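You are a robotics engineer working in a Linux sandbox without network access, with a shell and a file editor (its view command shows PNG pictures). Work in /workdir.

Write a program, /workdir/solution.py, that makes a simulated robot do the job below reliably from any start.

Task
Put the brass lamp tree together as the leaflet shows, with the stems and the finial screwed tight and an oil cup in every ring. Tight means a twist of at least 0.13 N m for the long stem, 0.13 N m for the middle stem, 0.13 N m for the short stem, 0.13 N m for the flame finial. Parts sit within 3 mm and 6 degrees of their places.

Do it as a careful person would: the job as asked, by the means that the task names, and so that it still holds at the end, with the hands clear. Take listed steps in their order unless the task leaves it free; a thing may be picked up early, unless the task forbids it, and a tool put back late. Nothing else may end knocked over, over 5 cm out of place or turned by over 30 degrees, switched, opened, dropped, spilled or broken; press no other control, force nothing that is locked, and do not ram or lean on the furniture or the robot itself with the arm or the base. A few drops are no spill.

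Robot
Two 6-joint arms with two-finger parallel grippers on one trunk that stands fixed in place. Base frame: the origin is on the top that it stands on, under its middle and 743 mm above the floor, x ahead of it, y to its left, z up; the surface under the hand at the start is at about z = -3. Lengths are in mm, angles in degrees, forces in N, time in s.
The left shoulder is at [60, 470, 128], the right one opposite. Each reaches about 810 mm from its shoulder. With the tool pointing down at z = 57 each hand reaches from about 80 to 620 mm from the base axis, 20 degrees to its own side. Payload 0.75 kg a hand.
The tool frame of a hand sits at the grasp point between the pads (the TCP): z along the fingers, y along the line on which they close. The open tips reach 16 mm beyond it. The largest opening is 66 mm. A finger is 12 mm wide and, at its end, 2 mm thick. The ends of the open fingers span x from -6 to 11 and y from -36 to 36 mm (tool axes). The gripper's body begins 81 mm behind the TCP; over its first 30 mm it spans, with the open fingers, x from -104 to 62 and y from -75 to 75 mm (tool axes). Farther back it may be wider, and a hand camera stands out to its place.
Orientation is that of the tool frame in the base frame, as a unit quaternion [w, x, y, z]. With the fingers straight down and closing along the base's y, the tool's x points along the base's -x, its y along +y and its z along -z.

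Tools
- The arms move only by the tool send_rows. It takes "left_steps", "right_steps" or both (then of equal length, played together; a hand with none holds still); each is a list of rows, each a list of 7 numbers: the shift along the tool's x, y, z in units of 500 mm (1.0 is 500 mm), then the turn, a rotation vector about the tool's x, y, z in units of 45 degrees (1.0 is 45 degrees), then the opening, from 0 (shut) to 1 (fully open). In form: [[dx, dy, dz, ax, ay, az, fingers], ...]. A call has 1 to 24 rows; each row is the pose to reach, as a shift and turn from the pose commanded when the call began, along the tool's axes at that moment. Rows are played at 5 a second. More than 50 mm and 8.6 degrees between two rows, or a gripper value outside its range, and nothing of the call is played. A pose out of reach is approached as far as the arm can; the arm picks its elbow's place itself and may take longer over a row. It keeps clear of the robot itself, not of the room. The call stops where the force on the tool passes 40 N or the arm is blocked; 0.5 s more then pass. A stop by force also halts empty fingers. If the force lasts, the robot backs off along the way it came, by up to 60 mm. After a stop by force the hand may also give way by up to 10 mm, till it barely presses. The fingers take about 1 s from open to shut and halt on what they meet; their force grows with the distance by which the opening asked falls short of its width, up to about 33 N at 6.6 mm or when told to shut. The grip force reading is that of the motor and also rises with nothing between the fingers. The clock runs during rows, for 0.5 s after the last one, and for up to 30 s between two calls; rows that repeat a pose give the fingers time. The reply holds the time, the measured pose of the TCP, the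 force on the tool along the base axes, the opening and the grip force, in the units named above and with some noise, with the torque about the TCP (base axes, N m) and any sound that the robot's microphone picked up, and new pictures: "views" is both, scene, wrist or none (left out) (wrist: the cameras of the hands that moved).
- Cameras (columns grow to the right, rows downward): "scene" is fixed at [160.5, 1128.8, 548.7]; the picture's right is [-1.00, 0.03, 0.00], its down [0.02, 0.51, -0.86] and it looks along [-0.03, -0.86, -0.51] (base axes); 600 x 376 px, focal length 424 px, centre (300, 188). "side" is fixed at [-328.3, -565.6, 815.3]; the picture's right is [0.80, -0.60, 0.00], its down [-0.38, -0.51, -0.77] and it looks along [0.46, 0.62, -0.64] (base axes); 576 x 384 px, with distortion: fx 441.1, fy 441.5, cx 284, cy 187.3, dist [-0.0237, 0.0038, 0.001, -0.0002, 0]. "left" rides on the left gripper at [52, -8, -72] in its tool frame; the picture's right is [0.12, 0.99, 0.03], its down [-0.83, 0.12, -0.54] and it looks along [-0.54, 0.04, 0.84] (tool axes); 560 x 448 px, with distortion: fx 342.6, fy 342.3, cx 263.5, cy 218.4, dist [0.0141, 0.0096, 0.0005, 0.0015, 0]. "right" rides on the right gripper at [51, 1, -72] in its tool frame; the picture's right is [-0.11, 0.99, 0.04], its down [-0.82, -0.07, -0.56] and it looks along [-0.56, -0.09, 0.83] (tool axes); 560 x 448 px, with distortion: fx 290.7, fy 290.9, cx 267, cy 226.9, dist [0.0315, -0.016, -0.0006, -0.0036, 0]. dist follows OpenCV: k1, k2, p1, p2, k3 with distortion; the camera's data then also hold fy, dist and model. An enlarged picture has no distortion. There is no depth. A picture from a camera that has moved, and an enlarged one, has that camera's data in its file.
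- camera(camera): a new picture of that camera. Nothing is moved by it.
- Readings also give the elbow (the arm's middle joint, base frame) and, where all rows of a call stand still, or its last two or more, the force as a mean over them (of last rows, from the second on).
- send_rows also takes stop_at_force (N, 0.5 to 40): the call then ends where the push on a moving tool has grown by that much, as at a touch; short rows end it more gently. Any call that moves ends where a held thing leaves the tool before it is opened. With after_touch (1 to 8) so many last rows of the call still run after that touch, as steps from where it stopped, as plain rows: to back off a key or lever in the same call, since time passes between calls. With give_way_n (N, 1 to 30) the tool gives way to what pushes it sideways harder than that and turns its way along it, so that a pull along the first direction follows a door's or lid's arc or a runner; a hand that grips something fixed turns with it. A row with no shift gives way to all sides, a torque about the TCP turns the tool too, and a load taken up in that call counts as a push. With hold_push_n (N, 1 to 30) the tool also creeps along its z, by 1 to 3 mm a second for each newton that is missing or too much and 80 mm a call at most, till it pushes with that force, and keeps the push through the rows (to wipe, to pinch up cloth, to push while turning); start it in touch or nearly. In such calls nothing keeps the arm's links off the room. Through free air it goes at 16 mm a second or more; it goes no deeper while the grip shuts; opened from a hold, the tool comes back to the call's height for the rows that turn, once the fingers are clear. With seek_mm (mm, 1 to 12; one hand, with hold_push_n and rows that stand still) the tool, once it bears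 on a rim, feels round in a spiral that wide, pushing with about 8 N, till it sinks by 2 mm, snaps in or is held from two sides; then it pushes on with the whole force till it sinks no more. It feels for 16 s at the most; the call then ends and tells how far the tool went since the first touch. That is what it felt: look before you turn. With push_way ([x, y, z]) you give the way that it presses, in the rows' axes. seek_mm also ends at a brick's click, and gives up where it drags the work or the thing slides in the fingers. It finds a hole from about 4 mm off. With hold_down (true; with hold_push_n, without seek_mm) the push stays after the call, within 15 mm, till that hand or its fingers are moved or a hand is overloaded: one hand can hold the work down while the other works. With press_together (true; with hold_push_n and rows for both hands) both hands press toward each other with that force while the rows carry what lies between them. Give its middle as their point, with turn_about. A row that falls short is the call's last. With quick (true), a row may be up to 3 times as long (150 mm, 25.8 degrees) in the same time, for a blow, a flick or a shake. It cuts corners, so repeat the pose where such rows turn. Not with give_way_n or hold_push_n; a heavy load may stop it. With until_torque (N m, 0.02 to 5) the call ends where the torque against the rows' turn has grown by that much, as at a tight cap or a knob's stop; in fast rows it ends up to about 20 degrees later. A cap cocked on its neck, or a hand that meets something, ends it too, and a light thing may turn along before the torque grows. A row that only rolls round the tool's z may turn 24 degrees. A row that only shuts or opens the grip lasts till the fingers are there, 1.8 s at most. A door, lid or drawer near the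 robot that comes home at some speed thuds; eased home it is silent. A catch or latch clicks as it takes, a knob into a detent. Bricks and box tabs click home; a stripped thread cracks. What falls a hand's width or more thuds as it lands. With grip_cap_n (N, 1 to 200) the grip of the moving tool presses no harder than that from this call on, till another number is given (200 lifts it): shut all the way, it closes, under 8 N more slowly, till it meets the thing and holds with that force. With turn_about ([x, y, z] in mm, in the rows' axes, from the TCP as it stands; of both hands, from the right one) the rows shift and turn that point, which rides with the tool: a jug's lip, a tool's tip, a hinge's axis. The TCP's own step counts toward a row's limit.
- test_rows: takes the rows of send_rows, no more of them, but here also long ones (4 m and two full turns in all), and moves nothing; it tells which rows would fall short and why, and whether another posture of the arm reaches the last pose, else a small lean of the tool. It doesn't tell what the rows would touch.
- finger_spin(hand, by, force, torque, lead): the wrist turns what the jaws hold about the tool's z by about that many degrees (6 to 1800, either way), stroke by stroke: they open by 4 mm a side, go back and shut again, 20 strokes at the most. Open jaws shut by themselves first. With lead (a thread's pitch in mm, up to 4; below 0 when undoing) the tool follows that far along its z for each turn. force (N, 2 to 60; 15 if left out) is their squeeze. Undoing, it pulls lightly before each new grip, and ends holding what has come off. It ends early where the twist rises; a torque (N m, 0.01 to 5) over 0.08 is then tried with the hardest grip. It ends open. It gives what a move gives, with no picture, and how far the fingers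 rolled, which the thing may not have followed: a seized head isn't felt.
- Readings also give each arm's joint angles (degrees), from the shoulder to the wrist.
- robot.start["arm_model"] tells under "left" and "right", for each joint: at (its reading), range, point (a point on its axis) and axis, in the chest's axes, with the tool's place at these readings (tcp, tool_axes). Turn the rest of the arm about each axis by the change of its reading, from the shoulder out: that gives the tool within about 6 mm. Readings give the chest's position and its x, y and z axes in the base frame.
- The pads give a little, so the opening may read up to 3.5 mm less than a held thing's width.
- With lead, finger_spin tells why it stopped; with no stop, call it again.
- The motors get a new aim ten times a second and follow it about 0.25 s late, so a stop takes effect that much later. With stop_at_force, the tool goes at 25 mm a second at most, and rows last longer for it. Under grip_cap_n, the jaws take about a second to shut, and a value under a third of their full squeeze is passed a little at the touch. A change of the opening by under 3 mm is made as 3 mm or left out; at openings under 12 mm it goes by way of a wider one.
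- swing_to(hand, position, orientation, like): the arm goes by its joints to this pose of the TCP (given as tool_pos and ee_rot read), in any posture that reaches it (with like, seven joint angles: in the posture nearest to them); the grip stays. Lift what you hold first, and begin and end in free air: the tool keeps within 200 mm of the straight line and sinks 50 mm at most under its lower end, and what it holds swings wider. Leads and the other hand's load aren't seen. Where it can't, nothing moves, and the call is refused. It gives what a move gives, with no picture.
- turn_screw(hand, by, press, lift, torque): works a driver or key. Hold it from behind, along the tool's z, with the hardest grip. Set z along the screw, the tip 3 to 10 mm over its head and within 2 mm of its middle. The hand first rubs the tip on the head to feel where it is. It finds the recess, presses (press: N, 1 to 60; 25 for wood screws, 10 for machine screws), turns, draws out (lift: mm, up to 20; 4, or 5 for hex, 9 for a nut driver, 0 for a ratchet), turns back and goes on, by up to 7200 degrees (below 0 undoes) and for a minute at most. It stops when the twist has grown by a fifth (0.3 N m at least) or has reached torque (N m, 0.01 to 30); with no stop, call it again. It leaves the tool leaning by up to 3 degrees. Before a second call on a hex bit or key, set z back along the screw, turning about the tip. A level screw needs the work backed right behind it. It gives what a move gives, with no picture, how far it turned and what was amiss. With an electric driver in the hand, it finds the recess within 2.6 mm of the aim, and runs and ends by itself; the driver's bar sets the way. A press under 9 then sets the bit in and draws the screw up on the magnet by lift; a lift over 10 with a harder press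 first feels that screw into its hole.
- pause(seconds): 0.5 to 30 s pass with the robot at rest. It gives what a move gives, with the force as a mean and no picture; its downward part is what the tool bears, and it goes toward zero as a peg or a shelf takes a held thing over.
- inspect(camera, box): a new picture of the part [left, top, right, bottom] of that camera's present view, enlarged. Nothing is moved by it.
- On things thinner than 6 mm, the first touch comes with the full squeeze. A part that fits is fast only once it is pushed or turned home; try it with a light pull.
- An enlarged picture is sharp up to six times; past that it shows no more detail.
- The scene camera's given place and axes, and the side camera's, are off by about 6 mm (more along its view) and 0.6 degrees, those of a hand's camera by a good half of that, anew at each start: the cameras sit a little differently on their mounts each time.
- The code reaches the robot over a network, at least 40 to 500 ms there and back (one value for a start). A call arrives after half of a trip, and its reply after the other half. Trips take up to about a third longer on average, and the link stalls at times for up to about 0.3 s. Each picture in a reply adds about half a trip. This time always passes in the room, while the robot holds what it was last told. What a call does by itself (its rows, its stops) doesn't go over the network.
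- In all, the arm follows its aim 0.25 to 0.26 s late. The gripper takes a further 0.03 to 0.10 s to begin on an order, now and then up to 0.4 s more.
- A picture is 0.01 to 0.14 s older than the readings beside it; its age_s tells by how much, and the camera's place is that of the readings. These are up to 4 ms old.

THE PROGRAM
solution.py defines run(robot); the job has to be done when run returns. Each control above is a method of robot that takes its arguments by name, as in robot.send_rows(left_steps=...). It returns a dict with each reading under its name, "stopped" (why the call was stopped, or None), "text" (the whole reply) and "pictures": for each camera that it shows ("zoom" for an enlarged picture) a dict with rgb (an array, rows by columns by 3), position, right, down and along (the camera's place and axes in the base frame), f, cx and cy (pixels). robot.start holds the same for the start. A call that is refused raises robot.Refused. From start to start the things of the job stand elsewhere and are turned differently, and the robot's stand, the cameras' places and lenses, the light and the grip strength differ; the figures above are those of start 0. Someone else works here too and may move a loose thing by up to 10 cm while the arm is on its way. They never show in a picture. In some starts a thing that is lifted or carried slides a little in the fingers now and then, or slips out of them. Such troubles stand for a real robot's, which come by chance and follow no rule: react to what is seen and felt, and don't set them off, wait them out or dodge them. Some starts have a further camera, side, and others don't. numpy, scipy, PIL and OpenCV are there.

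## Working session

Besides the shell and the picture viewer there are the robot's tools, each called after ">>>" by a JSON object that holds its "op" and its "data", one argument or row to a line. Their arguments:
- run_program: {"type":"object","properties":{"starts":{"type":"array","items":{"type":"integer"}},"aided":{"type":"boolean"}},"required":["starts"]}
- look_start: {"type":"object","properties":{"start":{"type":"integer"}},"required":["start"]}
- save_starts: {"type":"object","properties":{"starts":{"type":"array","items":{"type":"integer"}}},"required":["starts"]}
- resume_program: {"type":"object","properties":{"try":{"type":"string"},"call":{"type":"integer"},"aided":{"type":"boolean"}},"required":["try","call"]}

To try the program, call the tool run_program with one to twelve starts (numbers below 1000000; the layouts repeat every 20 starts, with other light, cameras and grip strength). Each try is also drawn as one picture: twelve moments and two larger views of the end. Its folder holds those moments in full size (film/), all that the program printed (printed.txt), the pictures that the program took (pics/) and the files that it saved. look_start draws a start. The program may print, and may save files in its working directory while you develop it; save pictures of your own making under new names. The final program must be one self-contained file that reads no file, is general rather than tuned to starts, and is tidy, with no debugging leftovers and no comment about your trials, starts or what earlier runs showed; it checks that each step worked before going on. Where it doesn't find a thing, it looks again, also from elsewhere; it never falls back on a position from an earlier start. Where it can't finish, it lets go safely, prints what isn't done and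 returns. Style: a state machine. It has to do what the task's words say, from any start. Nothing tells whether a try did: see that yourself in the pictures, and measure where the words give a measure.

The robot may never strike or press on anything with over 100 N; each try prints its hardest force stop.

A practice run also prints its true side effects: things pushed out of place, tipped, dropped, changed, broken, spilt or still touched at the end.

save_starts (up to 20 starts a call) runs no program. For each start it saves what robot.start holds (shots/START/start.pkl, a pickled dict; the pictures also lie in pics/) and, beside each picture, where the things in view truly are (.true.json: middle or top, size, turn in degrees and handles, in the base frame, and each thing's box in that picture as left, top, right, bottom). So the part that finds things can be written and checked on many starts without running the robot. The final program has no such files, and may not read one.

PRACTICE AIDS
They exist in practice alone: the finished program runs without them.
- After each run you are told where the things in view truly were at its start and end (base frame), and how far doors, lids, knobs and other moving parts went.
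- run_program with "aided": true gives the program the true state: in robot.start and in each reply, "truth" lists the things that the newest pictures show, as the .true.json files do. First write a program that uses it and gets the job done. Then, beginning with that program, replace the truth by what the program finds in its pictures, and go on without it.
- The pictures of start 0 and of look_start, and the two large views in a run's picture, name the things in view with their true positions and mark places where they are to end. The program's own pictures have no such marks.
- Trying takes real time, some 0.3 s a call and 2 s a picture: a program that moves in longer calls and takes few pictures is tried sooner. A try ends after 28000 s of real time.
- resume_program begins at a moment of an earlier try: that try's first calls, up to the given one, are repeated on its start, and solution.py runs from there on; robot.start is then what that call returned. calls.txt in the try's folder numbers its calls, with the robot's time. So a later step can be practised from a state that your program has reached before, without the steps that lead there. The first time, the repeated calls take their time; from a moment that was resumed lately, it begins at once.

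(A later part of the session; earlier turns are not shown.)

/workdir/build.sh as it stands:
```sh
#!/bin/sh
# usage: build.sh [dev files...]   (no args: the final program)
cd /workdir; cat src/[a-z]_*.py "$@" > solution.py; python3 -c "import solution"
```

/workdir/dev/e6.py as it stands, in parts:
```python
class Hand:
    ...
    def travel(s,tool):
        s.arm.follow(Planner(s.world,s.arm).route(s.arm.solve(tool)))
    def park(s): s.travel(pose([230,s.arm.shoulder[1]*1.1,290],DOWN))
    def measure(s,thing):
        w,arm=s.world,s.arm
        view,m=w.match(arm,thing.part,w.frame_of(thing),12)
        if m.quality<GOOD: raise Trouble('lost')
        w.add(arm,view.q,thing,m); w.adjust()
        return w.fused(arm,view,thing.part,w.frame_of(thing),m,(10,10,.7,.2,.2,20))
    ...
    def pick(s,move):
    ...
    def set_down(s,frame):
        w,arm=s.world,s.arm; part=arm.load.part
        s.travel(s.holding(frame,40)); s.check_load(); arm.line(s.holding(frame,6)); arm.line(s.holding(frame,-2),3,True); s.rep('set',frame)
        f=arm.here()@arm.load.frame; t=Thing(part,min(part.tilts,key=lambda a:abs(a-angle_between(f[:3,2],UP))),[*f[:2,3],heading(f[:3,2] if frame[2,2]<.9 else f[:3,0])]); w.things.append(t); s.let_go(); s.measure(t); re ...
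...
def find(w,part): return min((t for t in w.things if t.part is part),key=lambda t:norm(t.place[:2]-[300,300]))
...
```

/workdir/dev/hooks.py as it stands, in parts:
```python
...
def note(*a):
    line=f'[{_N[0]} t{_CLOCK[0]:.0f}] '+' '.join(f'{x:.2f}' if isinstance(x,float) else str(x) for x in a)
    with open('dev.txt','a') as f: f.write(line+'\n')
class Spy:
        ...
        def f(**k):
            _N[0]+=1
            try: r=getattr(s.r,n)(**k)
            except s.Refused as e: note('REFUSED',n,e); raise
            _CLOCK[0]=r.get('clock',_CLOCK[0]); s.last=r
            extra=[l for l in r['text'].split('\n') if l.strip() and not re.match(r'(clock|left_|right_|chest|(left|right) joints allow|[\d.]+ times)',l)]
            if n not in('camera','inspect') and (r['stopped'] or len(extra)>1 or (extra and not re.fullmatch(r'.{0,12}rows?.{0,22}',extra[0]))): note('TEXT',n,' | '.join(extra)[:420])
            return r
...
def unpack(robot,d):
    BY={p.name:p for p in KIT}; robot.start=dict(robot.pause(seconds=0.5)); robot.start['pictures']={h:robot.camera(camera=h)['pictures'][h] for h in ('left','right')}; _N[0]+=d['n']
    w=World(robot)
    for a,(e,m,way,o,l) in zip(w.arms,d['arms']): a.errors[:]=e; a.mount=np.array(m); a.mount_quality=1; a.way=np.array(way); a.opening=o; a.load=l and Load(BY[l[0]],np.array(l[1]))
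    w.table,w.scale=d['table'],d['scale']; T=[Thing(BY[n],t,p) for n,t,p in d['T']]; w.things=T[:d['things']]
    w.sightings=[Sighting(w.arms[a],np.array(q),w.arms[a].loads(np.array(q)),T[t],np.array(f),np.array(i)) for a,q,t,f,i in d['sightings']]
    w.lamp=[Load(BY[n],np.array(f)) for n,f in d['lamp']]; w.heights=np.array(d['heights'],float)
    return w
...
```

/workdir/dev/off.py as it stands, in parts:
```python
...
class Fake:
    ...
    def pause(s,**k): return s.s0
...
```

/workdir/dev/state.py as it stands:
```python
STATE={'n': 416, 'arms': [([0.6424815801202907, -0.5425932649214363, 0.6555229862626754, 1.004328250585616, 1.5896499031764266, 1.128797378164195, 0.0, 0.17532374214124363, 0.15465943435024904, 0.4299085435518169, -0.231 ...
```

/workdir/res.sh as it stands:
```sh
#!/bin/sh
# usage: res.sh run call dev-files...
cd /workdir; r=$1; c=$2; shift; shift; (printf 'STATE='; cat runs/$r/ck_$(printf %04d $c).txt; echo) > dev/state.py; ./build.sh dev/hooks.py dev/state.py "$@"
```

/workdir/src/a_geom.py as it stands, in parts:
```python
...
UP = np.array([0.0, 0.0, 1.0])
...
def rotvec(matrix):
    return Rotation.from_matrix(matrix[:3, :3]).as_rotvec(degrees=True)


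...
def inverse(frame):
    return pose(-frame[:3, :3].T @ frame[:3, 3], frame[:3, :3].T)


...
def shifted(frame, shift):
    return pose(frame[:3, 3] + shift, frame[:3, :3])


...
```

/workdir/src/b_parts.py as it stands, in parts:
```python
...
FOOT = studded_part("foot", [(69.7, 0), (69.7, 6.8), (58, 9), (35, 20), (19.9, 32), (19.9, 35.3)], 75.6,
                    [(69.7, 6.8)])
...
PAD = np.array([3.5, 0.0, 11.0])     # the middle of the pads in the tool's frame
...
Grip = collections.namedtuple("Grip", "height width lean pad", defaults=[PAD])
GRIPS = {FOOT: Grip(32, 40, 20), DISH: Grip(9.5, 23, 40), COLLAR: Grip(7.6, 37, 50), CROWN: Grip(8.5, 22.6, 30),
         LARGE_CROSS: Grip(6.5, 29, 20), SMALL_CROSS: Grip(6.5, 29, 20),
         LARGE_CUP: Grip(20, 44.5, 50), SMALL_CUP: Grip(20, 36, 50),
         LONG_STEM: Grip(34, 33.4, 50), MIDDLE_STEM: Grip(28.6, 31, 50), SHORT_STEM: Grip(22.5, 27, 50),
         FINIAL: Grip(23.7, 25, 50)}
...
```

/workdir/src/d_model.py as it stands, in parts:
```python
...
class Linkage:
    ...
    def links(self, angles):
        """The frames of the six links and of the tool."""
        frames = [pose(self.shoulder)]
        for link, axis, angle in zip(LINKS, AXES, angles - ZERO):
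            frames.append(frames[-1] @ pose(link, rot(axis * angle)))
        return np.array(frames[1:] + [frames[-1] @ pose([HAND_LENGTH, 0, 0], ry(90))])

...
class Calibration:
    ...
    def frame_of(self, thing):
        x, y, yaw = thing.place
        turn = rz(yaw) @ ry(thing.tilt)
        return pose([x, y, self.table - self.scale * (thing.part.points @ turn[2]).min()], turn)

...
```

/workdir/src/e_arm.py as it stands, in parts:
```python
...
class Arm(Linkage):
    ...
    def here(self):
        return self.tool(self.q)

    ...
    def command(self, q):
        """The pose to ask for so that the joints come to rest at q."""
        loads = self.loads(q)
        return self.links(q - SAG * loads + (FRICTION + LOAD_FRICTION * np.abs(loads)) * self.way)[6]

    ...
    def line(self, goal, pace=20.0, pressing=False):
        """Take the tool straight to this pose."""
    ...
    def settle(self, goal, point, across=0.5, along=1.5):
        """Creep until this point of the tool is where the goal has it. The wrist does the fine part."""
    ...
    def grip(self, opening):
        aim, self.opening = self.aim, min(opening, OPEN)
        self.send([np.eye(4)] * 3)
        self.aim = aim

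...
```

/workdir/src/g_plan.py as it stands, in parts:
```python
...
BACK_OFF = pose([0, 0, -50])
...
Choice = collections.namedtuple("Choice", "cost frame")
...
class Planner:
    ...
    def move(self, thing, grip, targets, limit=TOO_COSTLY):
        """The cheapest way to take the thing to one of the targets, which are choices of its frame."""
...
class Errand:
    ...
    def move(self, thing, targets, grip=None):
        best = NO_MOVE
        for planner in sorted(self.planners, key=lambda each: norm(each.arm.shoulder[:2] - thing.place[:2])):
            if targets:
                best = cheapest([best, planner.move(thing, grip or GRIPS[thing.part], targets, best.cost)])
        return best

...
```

>>> {"op": "resume_program", "data": {
  "try": "017_start5",
  "call": 416
}}

```text
start 5: the program crashed; ended at 710 s after 5 calls; force stops 0; side effects: lt large cup is still touched; picture: runs/018_start5/film.png
truly, at the start (base frame, mm): lamp foot middle [272.0, 103.0, 37.0], turned -103.0 degrees; drip dish middle [252.0, 267.0, 6.0], turned -171.0 degrees; lamp collar middle [365.0, 54.0, 6.0], turned -11.0 degrees; large lamp cross middle [297.0, 447.0, 4.0], turned -12.0 degrees; large oil cup middle [310.0, -243.0, 12.0], turned -4.0 degrees; large oil cup middle [391.0, 652.0, 12.0], turned 80.0 degrees; large oil cup middle [106.0, -307.0, 12.0], turned -3.0 degrees; large oil cup middle [414.0, 214.0, 12.0], turned -10.0 degrees; small lamp cross middle [163.0, -77.0, 4.0], turned -96.0 degrees; small oil cup middle [304.0, -46.0, 12.0], turned 73.0 degrees; small oil cup middle [372.0, -201.0, 12.0], turned 103.0 degrees; small oil cup middle [-36.0, -79.0, 12.0], turned -48.0 degrees; small oil cup middle [105.0, -181.0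, 12.0], turned -34.0 degrees; crown dish middle [167.0, -361.0, 4.0], turned -177.0 degrees; long stem middle [387.0, -115.0, 15.0], turned -25.0 degrees; middle stem middle [79.0, 68.0, 13.0], turned -116.0 degrees
truly, at the end (base frame, mm): lamp foot middle [271.0, 103.0, 36.0], turned -104.0 degrees; drip dish middle [271.0, 103.0, 41.0], turned 176.0 degrees; lamp collar middle [271.0, 103.0, 56.0], turned -20.0 degrees; large lamp cross middle [295.0, 448.0, 4.0], turned -12.0 degrees; large oil cup middle [310.0, -243.0, 12.0], turned -4.0 degrees; large oil cup middle [391.0, 652.0, 12.0], turned 80.0 degrees; large oil cup middle [106.0, -307.0, 12.0], turned -3.0 degrees; large oil cup middle [356.0, 100.0, 184.0], turned -173.0 degrees; small lamp cross middle [163.0, -77.0, 4.0], turned -96.0 degrees; small oil cup middle [304.0, -46.0, 12.0], turned 73.0 degrees; small oil cup middle [372.0, -201.0, 12.0], turned 103.0 degrees; small oil cup middle [-36.0, -79.0, 12.0], turned -48.0 degrees; small oil cup middle [105.0, -181.0, 12.0], turned -34.0 degrees; crown dish middle [167.0, -361.0, 4.0], turned -177.0 degrees; long stem middle [271.0, 103.0, 108.0], turned -158.0 degrees; middle stem middle [79.0, 68.0, 13.0], turned -116.0 degrees
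Traceback (most recent call last):
  File "solution.py", line 1156, in run
    try: main(Spy(robot))
         ~~~~^^^^^^^^^^^^
  File "solution.py", line 1236, in main
    L.check_load(); f=L.see(4); T=pose(apply(f,(LARGE_CROSS.rings[0]+3.3*UP)*w.scale),R0)
    ~~~~~~~~~~~~^^
  File "solution.py", line 1174, in check_load
    if m.quality<0.5: raise Trouble('load')
                      ^^^^^^^^^^^^^^^^^^^^^
<run_path>.Trouble: load
```

```bash
cd /workdir && grep -E "TRY|cross|TEXT|END" runs/018_start5/dev.txt | cut -c1-260
```

```text
[421 t710] END real 7.42 cpu 0.63
```

```bash
cd /workdir
cat > dev/e11.py <<'E'
def main(robot):
    w=unpack(robot,STATE); L,R=[Hand(w,a) for a in w.arms]; arm=L.arm
    base=arm.command(arm.q)
    for q4 in (85,92,99,106,113,120):
      for sg in (1,-1):
        q=np.array([-30,10,180-10-q4,0,q4,0.]); P=[inverse(base)@arm.links(np.append(q[:5],sg*a))[6] for a in (0,60,100,110,120,130,140,150,160,170)]
        r=robot.r.test_rows(left_steps=[[*(p[:3,3]/500),*(rotvec(p)/45),1.0] for p in P]); note(q4,sg,r['text'][:230].replace('\n','|'))
    GRIPS[FOOT]=Grip(50,8,0)
    t=find(w,FOOT); f=w.frame_of(t); m=Planner(w,arm,t).move(t,GRIPS[FOOT],[Choice(0,shifted(f,[-95,10,0]))])
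    note(robot.pause(seconds=1)['left_mean force']); L.pick(m); note(robot.pause(seconds=1)['left_mean force']); L.set_down(m.target); L.park()
E
./res.sh 007_start5 93 dev/e6.py dev/e11.py
```

```text
(no output)
```

>>> {"op": "resume_program", "data": {
  "try": "007_start5",
  "call": 93
}}

```text
start 5: the program crashed; ended at 154 s after 26 calls; force stops 0; side effects: lt foot is still touched; picture: runs/019_start5/film.png
truly, at the start (base frame, mm): lamp foot middle [272.0, 103.0, 37.0], turned -103.0 degrees; drip dish middle [252.0, 267.0, 6.0], turned -171.0 degrees; lamp collar middle [365.0, 54.0, 6.0], turned -11.0 degrees; large lamp cross middle [297.0, 447.0, 4.0], turned -12.0 degrees; large oil cup middle [310.0, -243.0, 12.0], turned -4.0 degrees; large oil cup middle [391.0, 652.0, 12.0], turned 80.0 degrees; large oil cup middle [106.0, -307.0, 12.0], turned -3.0 degrees; large oil cup middle [414.0, 214.0, 12.0], turned -10.0 degrees; small lamp cross middle [163.0, -77.0, 4.0], turned -96.0 degrees; small oil cup middle [304.0, -46.0, 12.0], turned 73.0 degrees; small oil cup middle [372.0, -201.0, 12.0], turned 103.0 degrees; small oil cup middle [-36.0, -79.0, 12.0], turned -48.0 degrees; small oil cup middle [105.0, -181.0, 12.0], turned -34.0 degrees; crown dish middle [167.0, -361.0, 4.0], turned -177.0 degrees; long stem middle [387.0, -115.0, 15.0], turned -25.0 degrees; middle stem middle [79.0, 68.0, 13.0], turned -116.0 degrees
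truly, at the end (base frame, mm): lamp foot middle [266.0, 112.0, 55.0], turned -103.0 degrees; drip dish middle [252.0, 267.0, 6.0], turned -171.0 degrees; lamp collar middle [365.0, 54.0, 6.0], turned -11.0 degrees; large lamp cross middle [297.0, 447.0, 4.0], turned -12.0 degrees; large oil cup middle [310.0, -243.0, 12.0], turned -4.0 degrees; large oil cup middle [391.0, 652.0, 12.0], turned 80.0 degrees; large oil cup middle [106.0, -307.0, 12.0], turned -3.0 degrees; large oil cup middle [414.0, 214.0, 12.0], turned -10.0 degrees; small lamp cross middle [163.0, -77.0, 4.0], turned -96.0 degrees; small oil cup middle [304.0, -46.0, 12.0], turned 73.0 degrees; small oil cup middle [372.0, -201.0, 12.0], turned 103.0 degrees; small oil cup middle [-36.0, -79.0, 12.0], turned -48.0 degrees; small oil cup middle [105.0, -181.0, 12.0], turned -34.0 degrees; crown dish middle [167.0, -361.0, 4.0], turned -177.0 degrees; long stem middle [387.0, -115.0, 15.0], turned -25.0 degrees; middle stem middle [79.0, 68.0, 13.0], turned -116.0 degrees
Traceback (most recent call last):
  File "solution.py", line 1156, in run
    try: main(Spy(robot))
         ~~~~^^^^^^^^^^^^
  File "solution.py", line 1240, in main
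    note(robot.pause(seconds=1)['left_mean force']); L.pick(m); note(robot.pause(seconds=1)['left_mean force']); L.set_down(m.target); L.park()
                                                     ~~~~~~^^^
  File "solution.py", line 1186, in pick
    arm.line(shifted(tool,50*UP),12); s.check_load()
                                      ~~~~~~~~~~~~^^
  File "solution.py", line 1174, in check_load
    if m.quality<0.5: raise Trouble('load')
                      ^^^^^^^^^^^^^^^^^^^^^
<run_path>.Trouble: load
```

```bash
cd /workdir && cat runs/019_start5/dev.txt | cut -c1-250
```

```text
[96 t130] 85 1 left hand would fall short: row 8, 9, 10 (row 8: joint 6 at its end (1 is at the shoulder); short by 2.0 mm and 35.0 degrees; another posture of the arm reaches the last pose)
[96 t130] 85 -1 every row is in reach
[96 t130] 92 1 left hand would fall short: row 8, 9, 10 (row 8: joint 6 at its end (1 is at the shoulder); short by 2.0 mm and 35.0 degrees; another posture of the arm reaches the last pose)
[96 t130] 92 -1 every row is in reach
[96 t130] 99 1 left hand would fall short: row 8, 9, 10 (row 8: joint 6 at its end (1 is at the shoulder); short by 2.0 mm and 35.0 degrees; another posture of the arm reaches the last pose)
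[96 t130] 99 -1 every row is in reach
[96 t130] 106 1 left hand would fall short: row 8, 9, 10 (row 8: joint 6 at its end (1 is at the shoulder); short by 1.0 mm and 35.0 degrees; another posture of the arm reaches the last pose)
[96 t130] 106 -1 every row is in reach
[96 t130] 113 1 left hand would fall short: row 8, 9, 10 (row 8: joint 6 at its end (1 is at the shoulder); short by 1.0 mm and 35.0 degrees; another posture of the arm reaches the last pose)
[96 t130] 113 -1 every row is in reach
[96 t130] 120 1 left hand would fall short: row 8, 9, 10 (row 8: joint 6 at its end (1 is at the shoulder); short by 1.0 mm and 35.0 degrees; another posture of the arm reaches the last pose)
[96 t130] 120 -1 every row is in reach
[97 t136] [3.85, 1.76, 4.32]
[97 t136] PICK left foot 7.80 lean 0.00 to [173.4 117.9  -1.5]
[98 t140]   move l 1 [269.8 104.7 109.3] err [-2.3 -0.1 -2.9] dq [-0.19 -0.    0.58 -0.19 -0.56 -0.08] F [-2.4, 6.7, -1.1] w 65.90
[99 t140] match left foot 0.98 at [268.4 107.9  -1.5] off [ 0.8 -0.4 -0.1 -0.2  0.2  0. ]
[101 t145]   move l 3 [270.5 104.4  72.9] err [ 0.2 -0.5  1.8] dq [-0.01 -0.04 -0.3   0.01  0.36  0.04] F [-0.5, -0.6, 3.0] w 23.70
[102 t147]   move l 2 [270.4 104.4  58.9] err [-0.9  0.7  0.2] dq [-0.08 -0.1   0.12  0.05  0.14 -0.09] F [0.9, -1.1, 3.8] w 23.70
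[103 t148]   move l 1 [270.4 104.4  59.1] err [ 0.3  1.1 -0.3] dq [ 0.01  0.    0.06  0.23  0.14 -0.09] F [-2.3, 2.9, -2.7] w 23.70
[104 t150]   move l 1 [270.4 104.4  58.8] err [ 0.3 -0.3  0. ] dq [ 0.06 -0.04  0.05 -0.09 -0.2   0.01] F [-0.8, 2.4, -1.2] w 23.70
[105 t152] gripped 7.00 27.10 tool err [-0.4 -0.1  0.1]
[106 t154]   move l 4 [270.4 104.4 108.9] err [ -4.3   7.7 -31.7] dq [ 0.03  3.36  1.5  -0.04 -0.34  0.22] F [4.5, -8.3, -33.1] w 7.00
[107 t154] match left foot 0.40 at [262.  120.1  17.1] off [-6.6 -1.6  1.2 -2.1 -3.8 -0.2]
[107 t154] Traceback (most recent call last):
  File "solution.py", line 1156, in run
    try: main(Spy(robot))
         ~~~~^^^^^^^^^^^^
  File "solution.py", line 1240, in main
    note(robot.pause(seconds=1)['left_mean force']); L.pick(m); note(robot.pause(seconds=1)['left_mean force']); L.set_down(m.target); L.park()
                                                     ~~~~~~^^^
  File "solution.py", line 1186, in pick
    arm.line(shifted(tool,50*UP),12); s.check_load()
                                      ~~~~~~~~~~~~^^
  File "solution.py", line 1174, in check_load
    if m.quality<0.5: raise Trouble('load')
                      ^^^^^^^^^^^^^^^^^^^^^
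<run_path>.Trouble: load

[107 t154] END real 17.08 cpu 0.81
```

```bash
cd /workdir
cat > dev/e11.py <<'E'
def main(robot):
    w=unpack(robot,STATE); L,R=[Hand(w,a) for a in w.arms]; arm=L.arm
    GRIPS[FOOT]=Grip(43,8,0)
    t=find(w,FOOT); f=w.frame_of(t); m=Planner(w,arm,t).move(t,GRIPS[FOOT],[Choice(0,shifted(f,[-95,10,0]))])
    L.travel(f@m.grasp@BACK_OFF); f=L.measure(t); tool=f@m.grasp; arm.grip(24); arm.line(tool,8); arm.settle(tool,PAD); arm.grip(0)
    arm.line(shifted(tool,[0,0,8]),4,True)
    for k in range(1,6): arm.line(shifted(tool,[-19*k,2*k,8]),4,True)
    arm.line(arm.here(),4); arm.grip(40); arm.line(shifted(arm.here(),100*UP))
E
./res.sh 007_start5 93 dev/e6.py dev/e11.py
```

```text
(no output)
```

>>> {"op": "resume_program", "data": {
  "try": "007_start5",
  "call": 93
}}

```text
start 5: the program ran to its end; ended at 174 s after 23 calls; force stops 0; side effects: none; picture: runs/020_start5/film.png
truly, at the start (base frame, mm): lamp foot middle [272.0, 103.0, 37.0], turned -103.0 degrees; drip dish middle [252.0, 267.0, 6.0], turned -171.0 degrees; lamp collar middle [365.0, 54.0, 6.0], turned -11.0 degrees; large lamp cross middle [297.0, 447.0, 4.0], turned -12.0 degrees; large oil cup middle [310.0, -243.0, 12.0], turned -4.0 degrees; large oil cup middle [391.0, 652.0, 12.0], turned 80.0 degrees; large oil cup middle [106.0, -307.0, 12.0], turned -3.0 degrees; large oil cup middle [414.0, 214.0, 12.0], turned -10.0 degrees; small lamp cross middle [163.0, -77.0, 4.0], turned -96.0 degrees; small oil cup middle [304.0, -46.0, 12.0], turned 73.0 degrees; small oil cup middle [372.0, -201.0, 12.0], turned 103.0 degrees; small oil cup middle [-36.0, -79.0, 12.0], turned -48.0 degrees; small oil cup middle [105.0, -181.0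, 12.0], turned -34.0 degrees; crown dish middle [167.0, -361.0, 4.0], turned -177.0 degrees; long stem middle [387.0, -115.0, 15.0], turned -25.0 degrees; middle stem middle [79.0, 68.0, 13.0], turned -116.0 degrees
truly, at the end (base frame, mm): lamp foot middle [192.0, 120.0, 37.0], turned -93.0 degrees; drip dish middle [252.0, 267.0, 6.0], turned -171.0 degrees; lamp collar middle [365.0, 54.0, 6.0], turned -11.0 degrees; large lamp cross middle [297.0, 447.0, 4.0], turned -12.0 degrees; large oil cup middle [310.0, -243.0, 12.0], turned -4.0 degrees; large oil cup middle [391.0, 652.0, 12.0], turned 80.0 degrees; large oil cup middle [106.0, -307.0, 12.0], turned -3.0 degrees; large oil cup middle [414.0, 214.0, 12.0], turned -10.0 degrees; small lamp cross middle [163.0, -77.0, 4.0], turned -96.0 degrees; small oil cup middle [304.0, -46.0, 12.0], turned 73.0 degrees; small oil cup middle [372.0, -201.0, 12.0], turned 103.0 degrees; small oil cup middle [-36.0, -79.0, 12.0], turned -48.0 degrees; small oil cup middle [105.0, -181.0, 12.0], turned -34.0 degrees; crown dish middle [167.0, -361.0, 4.0], turned -177.0 degrees; long stem middle [387.0, -115.0, 15.0], turned -25.0 degrees; middle stem middle [79.0, 68.0, 13.0], turned -116.0 degrees
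```

```bash
cd /workdir && cat runs/020_start5/dev.txt | cut -c1-250 | tail -12
```

```text
[104 t147]   move l 1 [270.4 104.6  51.8] err [ 0.7 -0.4  0. ] dq [-0.01  0.04 -0.06  0.17 -0.11  0.07] F [2.7, -4.1, -1.8] w 23.70
[105 t148]   move l 1 [270.4 104.5  51.9] err [-1.2 -0.3  0.4] dq [ 0.02 -0.07  0.02 -0.44  0.09 -0.18] F [1.1, -2.6, -2.7] w 23.70
[106 t150]   move l 1 [270.4 104.6  52.3] err [-0.2  0.2 -0.2] dq [-0.02  0.06 -0.06  0.01  0.16  0.23] F [0.4, 1.8, -1.8] w 23.70
[108 t154]   move l 1 [270.3 104.5  59.9] err [-1.9  3.7 -7.8] dq [ 0.04  0.57  0.79 -0.05 -0.34 -0.19] F [0.3, 1.4, -15.8] w 7.00
[109 t157]   move l 2 [251.3 106.5  59.9] err [10.3  5.4 -7.5] dq [ 1.41  1.04  0.02  0.52 -0.45 -0.07] F [13.3, -14.7, -9.2] w 7.00
[110 t159]   move l 2 [232.3 108.5  59.9] err [12.9  7.8 -6.8] dq [ 1.77  0.77  0.32  0.87 -0.47 -0.12] F [13.8, -13.6, -8.7] w 7.40
[111 t162]   move l 2 [213.3 110.5  59.9] err [15.3  8.2 -6.5] dq [ 1.98  0.64  0.49  1.28 -0.74 -0.47] F [14.4, -10.4, -8.2] w 7.40
[112 t164]   move l 2 [194.3 112.5  59.9] err [14.2  7.  -5.9] dq [ 1.9   0.8   0.14  1.04 -0.17 -0.33] F [13.1, -10.4, -9.8] w 7.40
[113 t166]   move l 2 [175.3 114.5  59.9] err [14.7  6.6 -5.5] dq [ 1.95  0.74  0.15  1.11 -0.13 -0.42] F [11.5, -11.1, -11.6] w 7.40
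[114 t169]   move l 2 [190.  121.1  54.4] err [-0.   0.4 -0.2] dq [ 0.02 -0.04  0.11 -0.   -0.06  0.02] F [-1.7, 5.7, 2.7] w 7.40
[116 t173]   move l 7 [190.8 122.9 153. ] err [ 0.4 -1.3  1.2] dq [-0.07  0.09 -0.35  0.1   0.1   0.03] F [1.3, -1.3, -5.3] w 40.30
[116 t173] END real 28.97 cpu 0.69
```

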